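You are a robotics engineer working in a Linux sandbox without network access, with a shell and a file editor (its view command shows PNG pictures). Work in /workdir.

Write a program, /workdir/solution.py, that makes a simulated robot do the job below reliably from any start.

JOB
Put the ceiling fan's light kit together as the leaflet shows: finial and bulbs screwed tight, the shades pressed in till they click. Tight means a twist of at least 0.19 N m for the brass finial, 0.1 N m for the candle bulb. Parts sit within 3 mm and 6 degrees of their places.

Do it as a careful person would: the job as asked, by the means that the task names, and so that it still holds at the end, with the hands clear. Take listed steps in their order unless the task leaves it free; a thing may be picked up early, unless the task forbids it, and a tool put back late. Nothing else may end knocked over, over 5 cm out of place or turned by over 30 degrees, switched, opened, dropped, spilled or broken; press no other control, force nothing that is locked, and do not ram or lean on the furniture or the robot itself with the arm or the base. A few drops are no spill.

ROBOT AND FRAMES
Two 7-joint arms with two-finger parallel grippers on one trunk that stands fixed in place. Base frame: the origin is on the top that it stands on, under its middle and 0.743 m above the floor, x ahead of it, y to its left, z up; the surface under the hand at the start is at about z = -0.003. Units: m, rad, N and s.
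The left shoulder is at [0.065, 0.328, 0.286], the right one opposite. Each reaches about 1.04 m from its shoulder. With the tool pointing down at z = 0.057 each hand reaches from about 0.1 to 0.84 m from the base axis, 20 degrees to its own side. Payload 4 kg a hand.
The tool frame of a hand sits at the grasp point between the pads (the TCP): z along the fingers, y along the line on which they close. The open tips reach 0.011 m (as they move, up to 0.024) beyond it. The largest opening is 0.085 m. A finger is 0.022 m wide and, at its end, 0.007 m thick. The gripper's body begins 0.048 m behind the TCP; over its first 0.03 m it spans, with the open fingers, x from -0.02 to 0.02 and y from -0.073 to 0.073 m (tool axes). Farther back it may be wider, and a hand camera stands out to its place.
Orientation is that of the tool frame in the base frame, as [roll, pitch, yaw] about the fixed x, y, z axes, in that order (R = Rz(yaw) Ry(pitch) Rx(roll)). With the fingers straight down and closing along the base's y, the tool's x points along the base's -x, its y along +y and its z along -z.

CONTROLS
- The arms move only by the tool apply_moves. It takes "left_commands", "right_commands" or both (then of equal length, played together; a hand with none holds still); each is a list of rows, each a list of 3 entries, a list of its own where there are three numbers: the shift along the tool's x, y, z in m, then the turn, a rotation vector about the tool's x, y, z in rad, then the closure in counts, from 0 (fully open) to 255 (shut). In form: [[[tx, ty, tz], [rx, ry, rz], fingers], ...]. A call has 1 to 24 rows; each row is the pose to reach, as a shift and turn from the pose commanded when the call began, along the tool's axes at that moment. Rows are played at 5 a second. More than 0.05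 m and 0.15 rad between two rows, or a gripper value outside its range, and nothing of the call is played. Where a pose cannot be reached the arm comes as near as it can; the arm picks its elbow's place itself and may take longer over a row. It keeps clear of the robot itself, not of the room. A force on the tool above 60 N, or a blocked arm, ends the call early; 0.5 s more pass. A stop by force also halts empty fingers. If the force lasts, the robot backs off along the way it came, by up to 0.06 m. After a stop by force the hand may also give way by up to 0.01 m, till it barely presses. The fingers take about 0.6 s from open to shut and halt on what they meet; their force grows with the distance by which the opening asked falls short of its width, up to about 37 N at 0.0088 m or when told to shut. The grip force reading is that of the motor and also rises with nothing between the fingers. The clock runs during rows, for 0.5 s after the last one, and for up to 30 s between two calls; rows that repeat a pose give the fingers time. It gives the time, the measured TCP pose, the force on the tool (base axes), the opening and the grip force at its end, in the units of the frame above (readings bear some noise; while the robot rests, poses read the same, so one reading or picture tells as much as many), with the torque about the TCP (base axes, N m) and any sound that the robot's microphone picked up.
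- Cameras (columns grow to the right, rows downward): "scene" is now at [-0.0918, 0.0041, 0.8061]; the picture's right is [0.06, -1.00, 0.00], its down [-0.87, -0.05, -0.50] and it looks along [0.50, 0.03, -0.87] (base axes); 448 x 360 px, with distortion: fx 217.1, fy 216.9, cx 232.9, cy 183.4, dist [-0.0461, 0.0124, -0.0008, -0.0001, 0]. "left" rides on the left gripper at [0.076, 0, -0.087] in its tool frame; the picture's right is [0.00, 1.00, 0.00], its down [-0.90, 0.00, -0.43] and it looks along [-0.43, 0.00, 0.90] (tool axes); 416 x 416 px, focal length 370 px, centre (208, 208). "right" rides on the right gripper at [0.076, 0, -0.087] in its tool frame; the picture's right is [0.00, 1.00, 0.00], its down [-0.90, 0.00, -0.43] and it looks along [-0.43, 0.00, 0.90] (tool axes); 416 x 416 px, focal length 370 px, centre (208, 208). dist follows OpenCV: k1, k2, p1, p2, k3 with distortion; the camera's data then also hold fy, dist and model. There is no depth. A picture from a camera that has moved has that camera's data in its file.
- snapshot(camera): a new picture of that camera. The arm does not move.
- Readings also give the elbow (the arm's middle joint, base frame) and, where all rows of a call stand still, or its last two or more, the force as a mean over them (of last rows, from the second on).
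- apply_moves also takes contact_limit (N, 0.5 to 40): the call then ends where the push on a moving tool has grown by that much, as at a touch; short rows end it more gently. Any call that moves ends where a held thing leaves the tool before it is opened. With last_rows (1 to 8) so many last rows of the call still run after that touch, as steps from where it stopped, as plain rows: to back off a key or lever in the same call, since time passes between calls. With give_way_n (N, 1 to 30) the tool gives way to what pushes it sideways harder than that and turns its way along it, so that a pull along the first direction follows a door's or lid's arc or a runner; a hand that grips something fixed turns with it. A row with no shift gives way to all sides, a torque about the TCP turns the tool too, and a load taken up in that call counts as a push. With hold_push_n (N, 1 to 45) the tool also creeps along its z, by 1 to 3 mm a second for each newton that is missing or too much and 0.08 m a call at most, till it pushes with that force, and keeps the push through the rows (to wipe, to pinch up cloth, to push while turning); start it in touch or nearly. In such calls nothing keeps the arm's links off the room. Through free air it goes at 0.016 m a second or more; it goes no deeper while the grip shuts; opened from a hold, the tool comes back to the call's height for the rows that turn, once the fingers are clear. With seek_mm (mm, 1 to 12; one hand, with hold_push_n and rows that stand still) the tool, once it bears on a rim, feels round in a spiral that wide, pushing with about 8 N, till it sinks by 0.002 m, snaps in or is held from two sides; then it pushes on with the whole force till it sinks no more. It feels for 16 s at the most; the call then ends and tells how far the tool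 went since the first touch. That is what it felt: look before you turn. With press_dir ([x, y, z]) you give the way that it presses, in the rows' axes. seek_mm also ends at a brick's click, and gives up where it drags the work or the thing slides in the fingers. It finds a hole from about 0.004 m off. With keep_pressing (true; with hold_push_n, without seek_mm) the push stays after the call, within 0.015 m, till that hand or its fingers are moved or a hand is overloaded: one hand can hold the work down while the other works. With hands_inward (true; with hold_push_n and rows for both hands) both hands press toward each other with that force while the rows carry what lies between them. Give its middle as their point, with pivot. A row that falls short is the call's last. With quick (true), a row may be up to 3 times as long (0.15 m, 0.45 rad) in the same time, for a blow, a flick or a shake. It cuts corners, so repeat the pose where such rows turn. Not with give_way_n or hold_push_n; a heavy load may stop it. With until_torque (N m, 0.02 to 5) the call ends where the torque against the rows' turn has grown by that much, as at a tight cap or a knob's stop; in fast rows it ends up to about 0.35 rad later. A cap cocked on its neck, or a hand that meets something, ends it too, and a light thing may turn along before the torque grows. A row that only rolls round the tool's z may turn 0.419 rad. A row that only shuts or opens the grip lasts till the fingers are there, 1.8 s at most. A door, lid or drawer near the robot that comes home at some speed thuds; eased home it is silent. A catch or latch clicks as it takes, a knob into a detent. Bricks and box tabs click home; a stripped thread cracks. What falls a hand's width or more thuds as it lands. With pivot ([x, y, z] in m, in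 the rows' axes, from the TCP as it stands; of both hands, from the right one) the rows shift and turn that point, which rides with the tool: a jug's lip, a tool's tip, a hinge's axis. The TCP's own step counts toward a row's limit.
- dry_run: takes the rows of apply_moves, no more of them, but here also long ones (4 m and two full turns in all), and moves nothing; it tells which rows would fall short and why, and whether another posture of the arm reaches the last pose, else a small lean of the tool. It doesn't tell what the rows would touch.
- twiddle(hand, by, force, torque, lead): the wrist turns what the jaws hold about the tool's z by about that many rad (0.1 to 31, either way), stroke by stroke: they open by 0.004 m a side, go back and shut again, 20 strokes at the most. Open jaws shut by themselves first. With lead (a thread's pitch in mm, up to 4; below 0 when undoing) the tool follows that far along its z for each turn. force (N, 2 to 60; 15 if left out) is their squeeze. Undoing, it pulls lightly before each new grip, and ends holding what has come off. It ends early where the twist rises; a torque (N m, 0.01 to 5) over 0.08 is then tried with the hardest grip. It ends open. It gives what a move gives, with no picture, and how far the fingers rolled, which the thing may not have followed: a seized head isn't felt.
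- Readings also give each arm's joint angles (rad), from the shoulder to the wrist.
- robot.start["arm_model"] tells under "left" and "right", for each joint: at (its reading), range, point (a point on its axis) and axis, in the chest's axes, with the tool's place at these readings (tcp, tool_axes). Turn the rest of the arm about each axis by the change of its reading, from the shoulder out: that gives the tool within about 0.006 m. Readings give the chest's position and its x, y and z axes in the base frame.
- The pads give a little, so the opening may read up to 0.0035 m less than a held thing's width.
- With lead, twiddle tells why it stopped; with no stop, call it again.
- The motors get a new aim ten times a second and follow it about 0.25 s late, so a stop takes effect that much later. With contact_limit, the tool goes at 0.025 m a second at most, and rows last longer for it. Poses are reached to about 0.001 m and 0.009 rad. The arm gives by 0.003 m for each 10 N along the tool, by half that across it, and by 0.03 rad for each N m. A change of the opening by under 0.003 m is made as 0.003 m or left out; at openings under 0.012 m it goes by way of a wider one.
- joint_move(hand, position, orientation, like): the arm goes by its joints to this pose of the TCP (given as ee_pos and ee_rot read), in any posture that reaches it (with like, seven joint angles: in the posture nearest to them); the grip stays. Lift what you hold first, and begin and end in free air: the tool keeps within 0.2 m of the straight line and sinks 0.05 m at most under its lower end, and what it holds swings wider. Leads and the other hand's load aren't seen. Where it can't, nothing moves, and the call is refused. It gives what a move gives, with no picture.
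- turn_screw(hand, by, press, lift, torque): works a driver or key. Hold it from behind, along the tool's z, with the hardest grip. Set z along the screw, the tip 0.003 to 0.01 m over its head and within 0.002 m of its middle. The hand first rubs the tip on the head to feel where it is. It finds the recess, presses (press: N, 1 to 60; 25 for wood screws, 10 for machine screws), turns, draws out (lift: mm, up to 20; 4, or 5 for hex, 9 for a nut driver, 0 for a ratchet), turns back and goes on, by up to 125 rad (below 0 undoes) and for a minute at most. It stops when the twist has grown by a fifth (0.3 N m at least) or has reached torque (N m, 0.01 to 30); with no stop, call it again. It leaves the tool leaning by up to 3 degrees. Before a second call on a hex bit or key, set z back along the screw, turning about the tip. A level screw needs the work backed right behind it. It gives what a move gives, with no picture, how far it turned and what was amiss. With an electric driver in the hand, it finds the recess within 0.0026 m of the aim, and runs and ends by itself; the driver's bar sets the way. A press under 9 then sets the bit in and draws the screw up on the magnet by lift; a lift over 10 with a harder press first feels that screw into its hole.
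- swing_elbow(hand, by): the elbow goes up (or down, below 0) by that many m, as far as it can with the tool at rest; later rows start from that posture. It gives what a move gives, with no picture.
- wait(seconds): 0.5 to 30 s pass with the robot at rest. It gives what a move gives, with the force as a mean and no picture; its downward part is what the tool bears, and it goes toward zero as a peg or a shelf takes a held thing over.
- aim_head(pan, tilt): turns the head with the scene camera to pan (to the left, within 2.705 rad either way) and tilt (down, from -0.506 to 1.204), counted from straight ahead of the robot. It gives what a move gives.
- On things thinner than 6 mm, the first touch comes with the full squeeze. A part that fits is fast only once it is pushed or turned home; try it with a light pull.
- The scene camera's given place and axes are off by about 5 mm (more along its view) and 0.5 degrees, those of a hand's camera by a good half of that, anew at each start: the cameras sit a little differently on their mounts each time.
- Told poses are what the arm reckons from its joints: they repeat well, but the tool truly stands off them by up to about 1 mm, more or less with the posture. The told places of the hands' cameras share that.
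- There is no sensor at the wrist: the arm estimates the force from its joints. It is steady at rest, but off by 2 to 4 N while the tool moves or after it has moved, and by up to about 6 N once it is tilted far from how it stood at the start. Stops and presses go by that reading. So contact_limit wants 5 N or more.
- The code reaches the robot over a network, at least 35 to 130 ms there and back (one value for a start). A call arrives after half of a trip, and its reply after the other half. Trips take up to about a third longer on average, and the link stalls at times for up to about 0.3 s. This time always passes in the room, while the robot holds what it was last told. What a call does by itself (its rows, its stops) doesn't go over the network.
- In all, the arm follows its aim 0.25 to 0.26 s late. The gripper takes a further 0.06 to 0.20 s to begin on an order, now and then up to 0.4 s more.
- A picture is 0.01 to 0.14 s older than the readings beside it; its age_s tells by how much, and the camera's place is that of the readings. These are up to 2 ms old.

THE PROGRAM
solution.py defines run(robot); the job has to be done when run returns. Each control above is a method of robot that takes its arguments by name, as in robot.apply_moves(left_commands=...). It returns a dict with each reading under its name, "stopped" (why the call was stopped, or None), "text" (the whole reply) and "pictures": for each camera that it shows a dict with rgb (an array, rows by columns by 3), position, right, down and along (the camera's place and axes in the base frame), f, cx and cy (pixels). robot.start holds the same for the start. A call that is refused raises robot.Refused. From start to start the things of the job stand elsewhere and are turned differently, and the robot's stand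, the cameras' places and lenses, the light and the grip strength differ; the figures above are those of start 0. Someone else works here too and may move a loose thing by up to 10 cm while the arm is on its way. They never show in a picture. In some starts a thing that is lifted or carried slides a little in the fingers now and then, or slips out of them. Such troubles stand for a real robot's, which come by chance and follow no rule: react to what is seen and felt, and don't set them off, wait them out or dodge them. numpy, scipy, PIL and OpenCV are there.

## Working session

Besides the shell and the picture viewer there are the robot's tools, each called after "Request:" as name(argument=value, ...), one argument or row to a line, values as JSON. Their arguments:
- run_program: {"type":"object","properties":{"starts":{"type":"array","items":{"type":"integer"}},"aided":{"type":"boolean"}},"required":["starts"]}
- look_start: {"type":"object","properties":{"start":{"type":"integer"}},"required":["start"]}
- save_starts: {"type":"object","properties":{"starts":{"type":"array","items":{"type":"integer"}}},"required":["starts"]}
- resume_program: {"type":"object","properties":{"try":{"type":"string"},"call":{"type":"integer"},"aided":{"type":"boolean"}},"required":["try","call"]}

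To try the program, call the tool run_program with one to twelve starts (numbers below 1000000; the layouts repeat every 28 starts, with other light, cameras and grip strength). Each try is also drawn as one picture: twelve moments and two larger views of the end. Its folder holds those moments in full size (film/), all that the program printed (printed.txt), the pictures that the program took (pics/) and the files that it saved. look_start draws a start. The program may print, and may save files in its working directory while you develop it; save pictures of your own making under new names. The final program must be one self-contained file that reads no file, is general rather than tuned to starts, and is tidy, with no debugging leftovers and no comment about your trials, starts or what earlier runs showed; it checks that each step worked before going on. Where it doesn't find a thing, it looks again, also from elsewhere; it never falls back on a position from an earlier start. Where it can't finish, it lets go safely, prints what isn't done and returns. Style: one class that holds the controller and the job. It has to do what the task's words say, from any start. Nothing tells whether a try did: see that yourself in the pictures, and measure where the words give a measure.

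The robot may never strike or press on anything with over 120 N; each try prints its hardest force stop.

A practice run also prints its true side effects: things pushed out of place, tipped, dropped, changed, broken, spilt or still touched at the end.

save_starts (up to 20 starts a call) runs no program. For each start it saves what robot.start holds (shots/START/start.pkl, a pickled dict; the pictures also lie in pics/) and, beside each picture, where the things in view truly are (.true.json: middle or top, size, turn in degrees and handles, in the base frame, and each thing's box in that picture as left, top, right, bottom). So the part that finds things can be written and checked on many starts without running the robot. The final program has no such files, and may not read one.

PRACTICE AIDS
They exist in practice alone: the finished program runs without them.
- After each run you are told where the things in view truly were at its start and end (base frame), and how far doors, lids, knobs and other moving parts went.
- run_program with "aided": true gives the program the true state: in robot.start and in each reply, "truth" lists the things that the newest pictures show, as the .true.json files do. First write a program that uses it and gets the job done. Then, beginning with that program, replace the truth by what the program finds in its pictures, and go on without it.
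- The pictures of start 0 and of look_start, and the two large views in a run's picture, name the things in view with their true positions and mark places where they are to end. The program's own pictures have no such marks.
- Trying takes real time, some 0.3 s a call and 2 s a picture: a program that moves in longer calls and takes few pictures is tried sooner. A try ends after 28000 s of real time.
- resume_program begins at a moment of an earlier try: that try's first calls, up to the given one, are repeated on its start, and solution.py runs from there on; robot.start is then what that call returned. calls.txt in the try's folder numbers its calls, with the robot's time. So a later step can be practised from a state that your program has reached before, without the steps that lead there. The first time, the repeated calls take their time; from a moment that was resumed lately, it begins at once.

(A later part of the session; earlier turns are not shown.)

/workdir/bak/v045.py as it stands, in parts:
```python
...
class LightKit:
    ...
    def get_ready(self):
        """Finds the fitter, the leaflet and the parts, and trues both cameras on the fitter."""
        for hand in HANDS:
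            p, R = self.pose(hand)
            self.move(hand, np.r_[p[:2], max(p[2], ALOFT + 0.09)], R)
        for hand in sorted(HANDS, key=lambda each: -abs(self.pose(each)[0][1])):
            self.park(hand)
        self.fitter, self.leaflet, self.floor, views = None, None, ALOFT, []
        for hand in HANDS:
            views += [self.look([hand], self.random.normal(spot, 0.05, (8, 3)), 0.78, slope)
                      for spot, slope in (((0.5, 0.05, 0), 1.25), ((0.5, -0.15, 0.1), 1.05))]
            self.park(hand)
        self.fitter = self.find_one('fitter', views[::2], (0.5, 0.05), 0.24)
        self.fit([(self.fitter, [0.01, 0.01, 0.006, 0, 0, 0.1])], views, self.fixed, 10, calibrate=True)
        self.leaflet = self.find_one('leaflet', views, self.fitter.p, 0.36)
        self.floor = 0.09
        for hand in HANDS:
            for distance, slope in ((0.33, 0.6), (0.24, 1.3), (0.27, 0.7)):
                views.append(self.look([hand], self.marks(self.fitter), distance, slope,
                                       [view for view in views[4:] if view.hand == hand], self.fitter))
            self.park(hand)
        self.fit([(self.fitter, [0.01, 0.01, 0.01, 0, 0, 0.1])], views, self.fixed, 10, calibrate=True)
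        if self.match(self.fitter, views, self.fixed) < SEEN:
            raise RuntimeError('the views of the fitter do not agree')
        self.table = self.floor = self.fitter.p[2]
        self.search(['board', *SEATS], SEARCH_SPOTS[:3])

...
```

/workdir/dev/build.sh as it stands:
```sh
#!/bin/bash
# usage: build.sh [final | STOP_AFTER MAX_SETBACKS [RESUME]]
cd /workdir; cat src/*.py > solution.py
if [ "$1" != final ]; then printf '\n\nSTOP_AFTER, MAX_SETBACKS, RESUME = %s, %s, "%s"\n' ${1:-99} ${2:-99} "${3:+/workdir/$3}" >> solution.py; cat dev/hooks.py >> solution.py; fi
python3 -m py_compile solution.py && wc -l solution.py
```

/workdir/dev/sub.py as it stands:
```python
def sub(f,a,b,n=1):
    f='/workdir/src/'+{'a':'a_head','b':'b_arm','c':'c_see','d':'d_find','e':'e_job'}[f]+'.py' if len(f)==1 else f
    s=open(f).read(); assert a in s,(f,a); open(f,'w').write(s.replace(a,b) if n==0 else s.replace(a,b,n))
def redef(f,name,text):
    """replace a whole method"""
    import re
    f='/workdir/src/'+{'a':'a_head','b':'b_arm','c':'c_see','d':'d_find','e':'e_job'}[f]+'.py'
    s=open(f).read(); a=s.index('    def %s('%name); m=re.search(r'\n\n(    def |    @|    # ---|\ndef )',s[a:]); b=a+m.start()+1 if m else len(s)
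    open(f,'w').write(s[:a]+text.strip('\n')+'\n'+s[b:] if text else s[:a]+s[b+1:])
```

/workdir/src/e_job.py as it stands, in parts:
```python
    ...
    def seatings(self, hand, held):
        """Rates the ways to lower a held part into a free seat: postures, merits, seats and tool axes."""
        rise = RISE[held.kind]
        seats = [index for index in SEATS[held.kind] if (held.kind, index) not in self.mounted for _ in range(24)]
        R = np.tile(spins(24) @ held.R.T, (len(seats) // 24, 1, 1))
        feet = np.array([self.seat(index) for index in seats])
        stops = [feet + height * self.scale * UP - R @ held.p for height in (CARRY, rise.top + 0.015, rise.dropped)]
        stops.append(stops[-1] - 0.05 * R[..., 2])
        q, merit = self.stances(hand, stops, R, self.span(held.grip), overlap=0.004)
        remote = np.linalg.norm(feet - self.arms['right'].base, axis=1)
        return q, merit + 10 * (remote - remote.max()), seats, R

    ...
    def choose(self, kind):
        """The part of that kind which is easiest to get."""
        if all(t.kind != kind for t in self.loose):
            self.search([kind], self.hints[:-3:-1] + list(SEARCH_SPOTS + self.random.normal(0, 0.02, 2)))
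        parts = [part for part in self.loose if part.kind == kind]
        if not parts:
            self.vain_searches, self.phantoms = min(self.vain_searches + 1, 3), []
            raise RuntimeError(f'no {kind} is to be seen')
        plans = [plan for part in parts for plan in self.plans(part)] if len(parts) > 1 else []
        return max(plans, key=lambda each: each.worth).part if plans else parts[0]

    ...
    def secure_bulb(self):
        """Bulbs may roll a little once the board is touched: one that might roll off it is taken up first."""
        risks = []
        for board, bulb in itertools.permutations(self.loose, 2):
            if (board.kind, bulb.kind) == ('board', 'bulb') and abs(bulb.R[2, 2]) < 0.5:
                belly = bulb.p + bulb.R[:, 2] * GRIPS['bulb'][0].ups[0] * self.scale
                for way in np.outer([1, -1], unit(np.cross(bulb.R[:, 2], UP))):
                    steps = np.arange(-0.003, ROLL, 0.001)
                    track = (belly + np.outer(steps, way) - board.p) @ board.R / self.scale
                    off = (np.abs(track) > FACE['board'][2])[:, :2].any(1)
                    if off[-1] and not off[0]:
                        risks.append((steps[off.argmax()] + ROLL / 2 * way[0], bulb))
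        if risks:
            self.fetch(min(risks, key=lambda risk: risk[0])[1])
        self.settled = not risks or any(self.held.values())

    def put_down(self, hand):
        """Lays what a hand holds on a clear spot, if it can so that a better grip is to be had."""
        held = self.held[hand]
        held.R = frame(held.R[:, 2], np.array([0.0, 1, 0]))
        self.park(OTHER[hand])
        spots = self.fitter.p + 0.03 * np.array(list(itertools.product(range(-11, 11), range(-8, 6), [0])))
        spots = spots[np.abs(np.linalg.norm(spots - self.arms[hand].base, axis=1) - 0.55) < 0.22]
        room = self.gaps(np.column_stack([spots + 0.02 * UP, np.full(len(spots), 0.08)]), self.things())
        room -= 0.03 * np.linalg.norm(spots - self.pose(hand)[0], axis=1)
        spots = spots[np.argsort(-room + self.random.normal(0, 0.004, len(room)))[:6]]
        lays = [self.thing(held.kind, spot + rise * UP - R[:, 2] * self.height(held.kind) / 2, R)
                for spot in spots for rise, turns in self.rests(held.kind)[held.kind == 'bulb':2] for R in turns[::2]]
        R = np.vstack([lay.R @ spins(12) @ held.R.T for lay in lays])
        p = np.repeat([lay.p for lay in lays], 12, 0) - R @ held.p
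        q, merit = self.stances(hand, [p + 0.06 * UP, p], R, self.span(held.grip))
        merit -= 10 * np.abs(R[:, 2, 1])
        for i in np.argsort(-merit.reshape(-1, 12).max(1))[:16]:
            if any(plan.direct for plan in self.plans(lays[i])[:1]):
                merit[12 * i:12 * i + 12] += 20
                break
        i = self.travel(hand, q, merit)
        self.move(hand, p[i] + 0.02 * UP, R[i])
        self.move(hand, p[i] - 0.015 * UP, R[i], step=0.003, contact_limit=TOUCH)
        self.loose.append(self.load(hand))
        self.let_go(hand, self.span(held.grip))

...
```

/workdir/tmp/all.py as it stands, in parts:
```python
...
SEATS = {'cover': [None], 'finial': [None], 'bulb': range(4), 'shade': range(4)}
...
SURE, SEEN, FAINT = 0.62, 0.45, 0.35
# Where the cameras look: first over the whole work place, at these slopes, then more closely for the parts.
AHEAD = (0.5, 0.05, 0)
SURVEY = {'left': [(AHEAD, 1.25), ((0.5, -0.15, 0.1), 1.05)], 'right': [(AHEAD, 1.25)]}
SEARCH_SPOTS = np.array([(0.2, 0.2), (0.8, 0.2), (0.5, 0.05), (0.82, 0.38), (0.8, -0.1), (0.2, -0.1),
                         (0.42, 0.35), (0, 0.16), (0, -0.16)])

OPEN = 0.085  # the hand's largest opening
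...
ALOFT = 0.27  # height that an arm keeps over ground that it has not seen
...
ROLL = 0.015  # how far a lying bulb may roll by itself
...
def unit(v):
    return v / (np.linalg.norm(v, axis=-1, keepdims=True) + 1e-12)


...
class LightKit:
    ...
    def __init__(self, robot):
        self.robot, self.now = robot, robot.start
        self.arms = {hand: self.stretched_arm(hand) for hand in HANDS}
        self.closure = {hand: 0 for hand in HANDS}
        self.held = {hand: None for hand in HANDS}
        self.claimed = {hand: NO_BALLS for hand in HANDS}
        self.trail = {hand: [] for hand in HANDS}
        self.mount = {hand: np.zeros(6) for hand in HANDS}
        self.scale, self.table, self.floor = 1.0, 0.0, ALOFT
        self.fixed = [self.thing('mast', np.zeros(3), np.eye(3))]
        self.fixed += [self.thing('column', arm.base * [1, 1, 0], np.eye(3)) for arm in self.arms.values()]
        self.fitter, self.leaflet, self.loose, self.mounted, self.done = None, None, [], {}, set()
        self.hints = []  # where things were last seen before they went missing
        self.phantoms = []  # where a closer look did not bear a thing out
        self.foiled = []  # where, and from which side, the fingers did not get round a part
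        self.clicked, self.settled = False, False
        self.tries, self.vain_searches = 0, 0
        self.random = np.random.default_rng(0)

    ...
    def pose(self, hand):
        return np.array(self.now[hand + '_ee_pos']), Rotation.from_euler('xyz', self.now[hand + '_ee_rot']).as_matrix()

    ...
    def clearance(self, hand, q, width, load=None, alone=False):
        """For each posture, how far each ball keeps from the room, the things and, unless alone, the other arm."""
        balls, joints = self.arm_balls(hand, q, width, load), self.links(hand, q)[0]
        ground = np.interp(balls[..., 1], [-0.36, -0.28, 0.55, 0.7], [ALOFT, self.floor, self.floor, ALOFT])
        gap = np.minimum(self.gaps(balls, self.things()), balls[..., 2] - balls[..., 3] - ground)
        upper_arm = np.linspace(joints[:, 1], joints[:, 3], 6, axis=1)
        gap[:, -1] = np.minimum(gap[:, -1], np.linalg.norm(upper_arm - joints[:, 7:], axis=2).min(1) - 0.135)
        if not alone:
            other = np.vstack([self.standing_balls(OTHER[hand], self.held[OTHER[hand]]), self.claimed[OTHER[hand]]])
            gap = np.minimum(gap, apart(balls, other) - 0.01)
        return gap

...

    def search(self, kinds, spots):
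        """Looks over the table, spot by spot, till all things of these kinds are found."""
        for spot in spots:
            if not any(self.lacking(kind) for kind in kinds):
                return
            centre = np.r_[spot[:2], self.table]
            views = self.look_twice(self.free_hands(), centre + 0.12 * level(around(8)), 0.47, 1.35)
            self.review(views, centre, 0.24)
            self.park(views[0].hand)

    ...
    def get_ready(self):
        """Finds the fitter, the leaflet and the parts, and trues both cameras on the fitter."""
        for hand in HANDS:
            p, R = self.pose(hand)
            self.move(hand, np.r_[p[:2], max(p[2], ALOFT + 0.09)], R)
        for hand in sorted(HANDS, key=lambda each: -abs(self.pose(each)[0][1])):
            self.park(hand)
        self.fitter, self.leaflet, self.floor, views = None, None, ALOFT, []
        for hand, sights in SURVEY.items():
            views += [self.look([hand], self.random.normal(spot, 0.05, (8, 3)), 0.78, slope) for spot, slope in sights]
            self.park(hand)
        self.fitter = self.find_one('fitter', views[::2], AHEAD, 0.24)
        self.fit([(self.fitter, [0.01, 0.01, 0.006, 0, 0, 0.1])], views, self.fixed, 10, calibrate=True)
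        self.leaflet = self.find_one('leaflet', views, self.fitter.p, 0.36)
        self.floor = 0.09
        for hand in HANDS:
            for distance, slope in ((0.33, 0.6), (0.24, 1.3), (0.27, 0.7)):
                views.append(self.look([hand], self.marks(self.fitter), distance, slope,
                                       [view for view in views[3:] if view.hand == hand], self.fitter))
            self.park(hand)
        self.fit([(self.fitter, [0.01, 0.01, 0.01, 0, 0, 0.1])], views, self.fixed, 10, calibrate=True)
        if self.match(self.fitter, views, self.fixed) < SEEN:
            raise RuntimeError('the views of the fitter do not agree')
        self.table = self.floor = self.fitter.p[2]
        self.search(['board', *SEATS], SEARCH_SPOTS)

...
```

View /workdir/tmp/v.png

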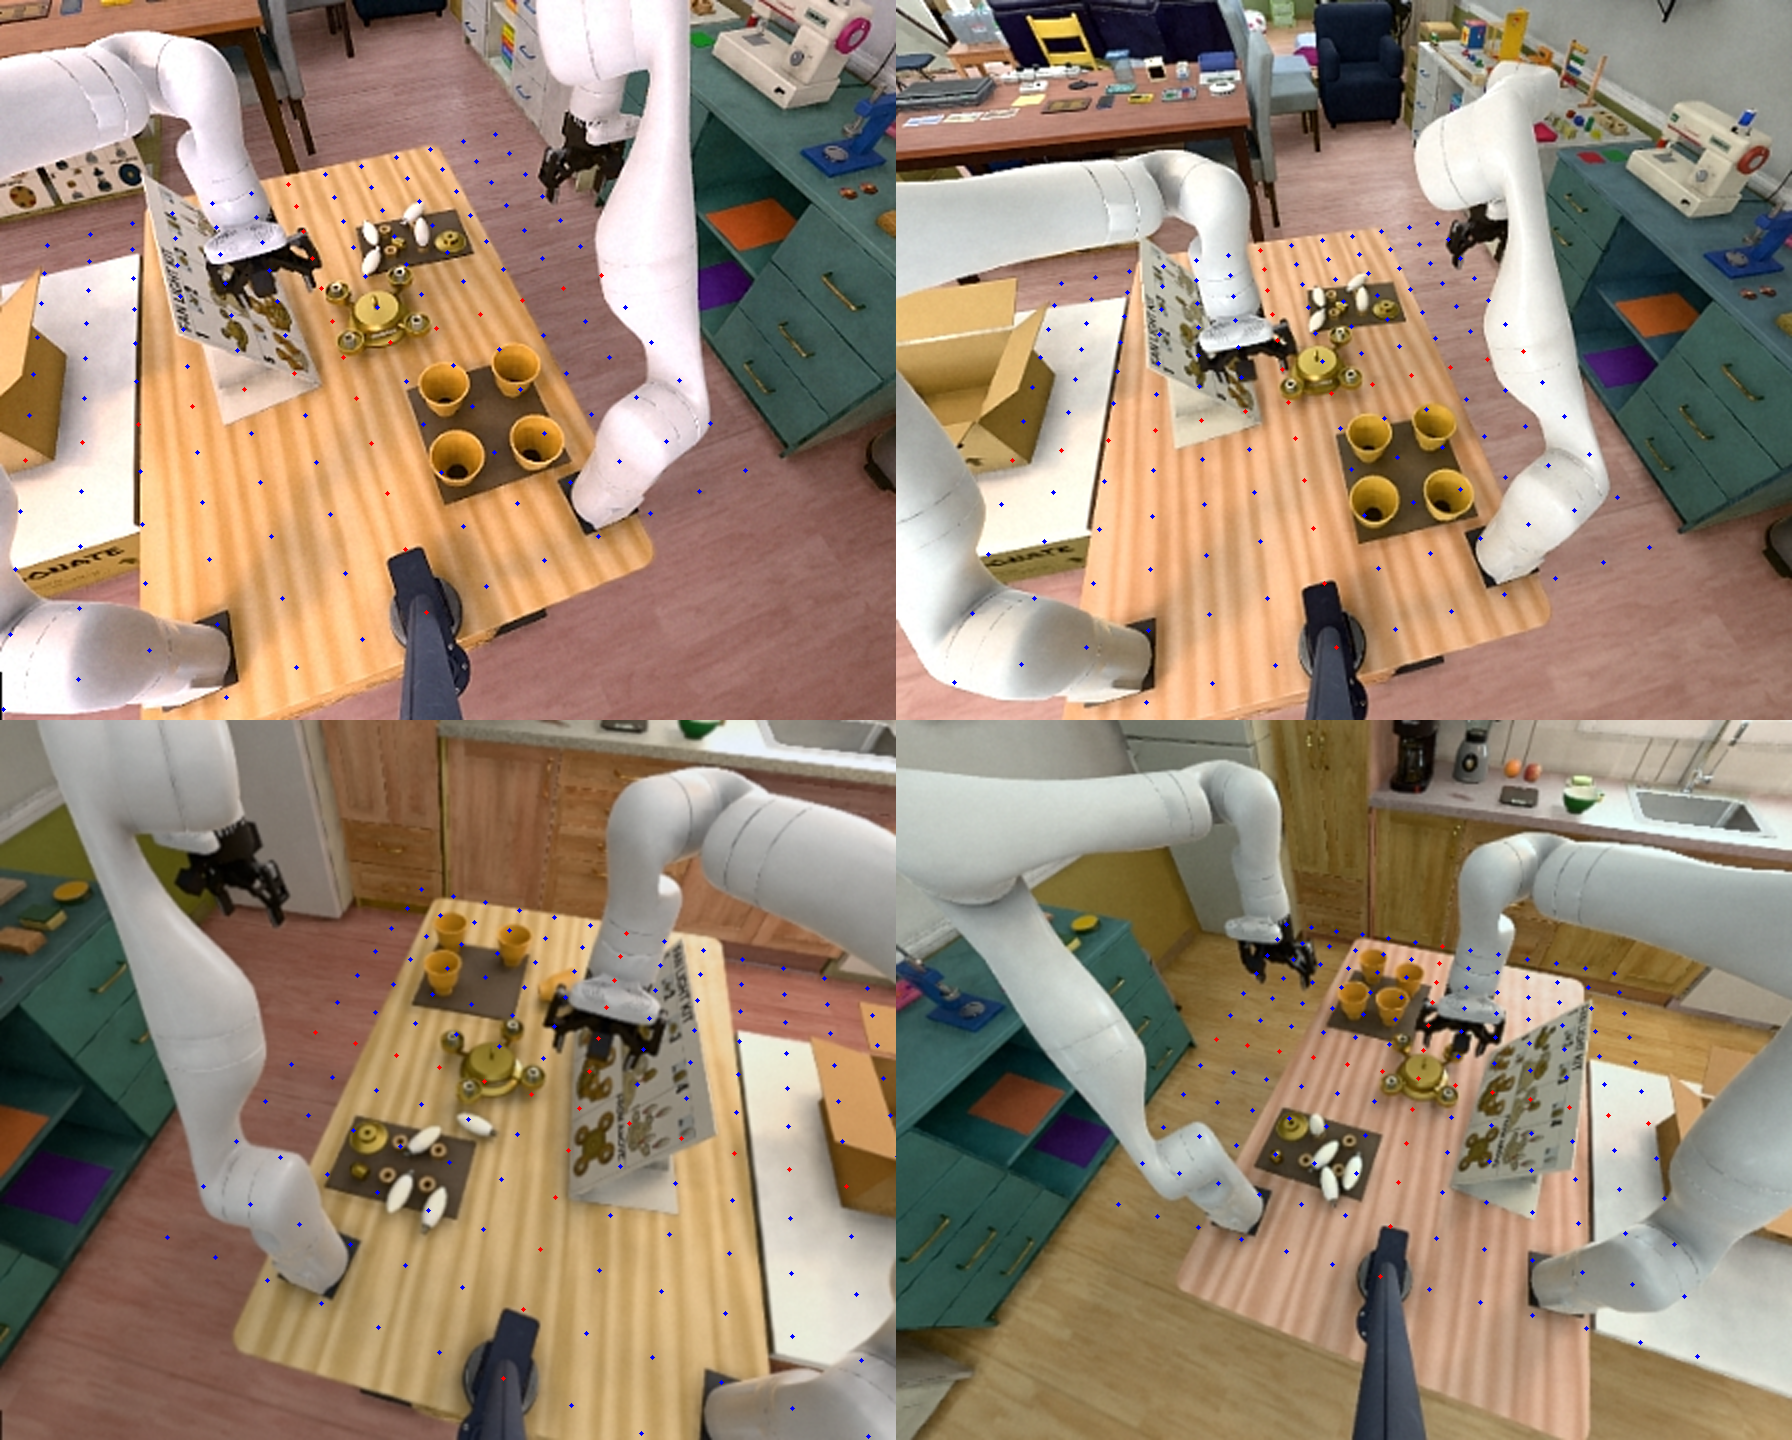

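```bash
cd /workdir && python3 - <<'E'
import sys; sys.path.insert(0,'dev')
from sub import *
sub('a','''# Where the cameras look: first over the whole work place, at these slopes, then more closely for the parts.
AHEAD = (0.5, 0.05, 0)
SURVEY = {'left': [(AHEAD, 1.25), ((0.5, -0.15, 0.1), 1.05)], 'right': [(AHEAD, 1.25)]}
SEARCH_SPOTS = np.array([(0.2, 0.2), (0.8, 0.2), (0.5, 0.05), (0.82, 0.38), (0.8, -0.1), (0.2, -0.1),
                         (0.42, 0.35), (0, 0.16), (0, -0.16)])
''','''# Where each hand first looks over the work place, and at which slopes.
AHEAD = (0.5, 0, 0)
SURVEY = {'left': [(AHEAD, 1.25), ((0.5, -0.15, 0.1), 1.05)], 'right': [(AHEAD, 1.25), ((0.5, 0.15, 0.1), 1.05)]}
# With y counted the way that the leaflet faces: where to look for parts, and where the ground that these
# looks show begins, is well in view, and ends.
SEARCH_SPOTS = np.array([(0.2, 0.2), (0.8, 0.2), (0.5, 0.05), (0.82, 0.38), (0.8, -0.1), (0.2, -0.1),
                         (0.42, 0.35), (0, 0.16), (0, -0.16)])
SEEN_GROUND = (-0.36, -0.28, 0.55, 0.7)
''')
sub('a','''        self.scale, self.table, self.floor = 1.0, 0.0, ALOFT
''','''        self.scale, self.table, self.floor = 1.0, 0.0, ALOFT
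        self.facing = 1  # whether the leaflet faces along y or against it
''')
sub('b','np.interp(balls[..., 1], [-0.36, -0.28, 0.55, 0.7], [ALOFT','np.interp(self.facing * balls[..., 1], SEEN_GROUND, [ALOFT')
sub('d','''    def search(self, kinds, spots):
        """Looks over the table, spot by spot, till all things of these kinds are found."""
        for spot in spots:
''','''    def search(self, kinds, hints=(), shift=0):
        """Looks at the hints and then over the table, spot by spot, till all things of these kinds are found."""
        for spot in [*hints, *(SEARCH_SPOTS * [1, self.facing] + shift)]:
''')
sub('d',"self.search(['board', *SEATS], SEARCH_SPOTS)","self.search(['board', *SEATS])")
sub('e',"self.search([kind], self.hints[:-3:-1] + list(SEARCH_SPOTS + self.random.normal(0, 0.02, 2)))","self.search([kind], self.hints[:-3:-1], self.random.normal(0, 0.02, 2))")
sub('d',"views[::2], AHEAD, 0.24)","views[::2], AHEAD, 0.36 if self.tries else 0.24)")
sub('d','''        self.floor = 0.09
''','''        self.facing, self.floor = np.sign(self.leaflet.R[1, 1]), 0.09
''')
sub('d',"views[3:]","views[4:]")
sub('e',"remote = np.linalg.norm(feet - self.arms['right'].base, axis=1)","remote = np.linalg.norm(feet - self.arms['right' if self.facing > 0 else 'left'].base, axis=1)")
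sub('e',"risks.append((steps[off.argmax()] + ROLL / 2 * way[0], bulb))","risks.append((steps[off.argmax()] + ROLL / 2 * way @ unit(self.fitter.p - board.p), bulb))")
sub('e',"spots = self.fitter.p + 0.03 * np.array(list(itertools.product(range(-11, 11), range(-8, 6), [0])))",
 "spots = self.fitter.p + 0.03 * np.array([(x, self.facing * y, 0) for x in range(-11, 11) for y in range(-8, 6)])")
sub('e',"room -= 0.03 * np.linalg.norm(spots - self.pose(hand)[0], axis=1)","room -= 0.03 / (1 + self.tries) * np.linalg.norm(spots - self.pose(hand)[0], axis=1)")
E
awk 'length>120' src/*.py; dev/build.sh 99 14; grep -n "search" dev/hooks.py
```

```text
1487 solution.py
72:for _n in ('fetch', 'set_in', 'screw', 'press', 'put_down', 'take_stock', 'get_ready', 'search', 'hold_fitter', 'withdraw', 'let_go', 'secure_bulb'): _wrap(_n, pre=True)
88:        k = LightKit.__new__(LightKit); k.phantoms = []; k.vain_searches = 0; vars(k).update(pickle.load(open(RESUME, 'rb'))); k.robot, k.now = robot, robot.start
```

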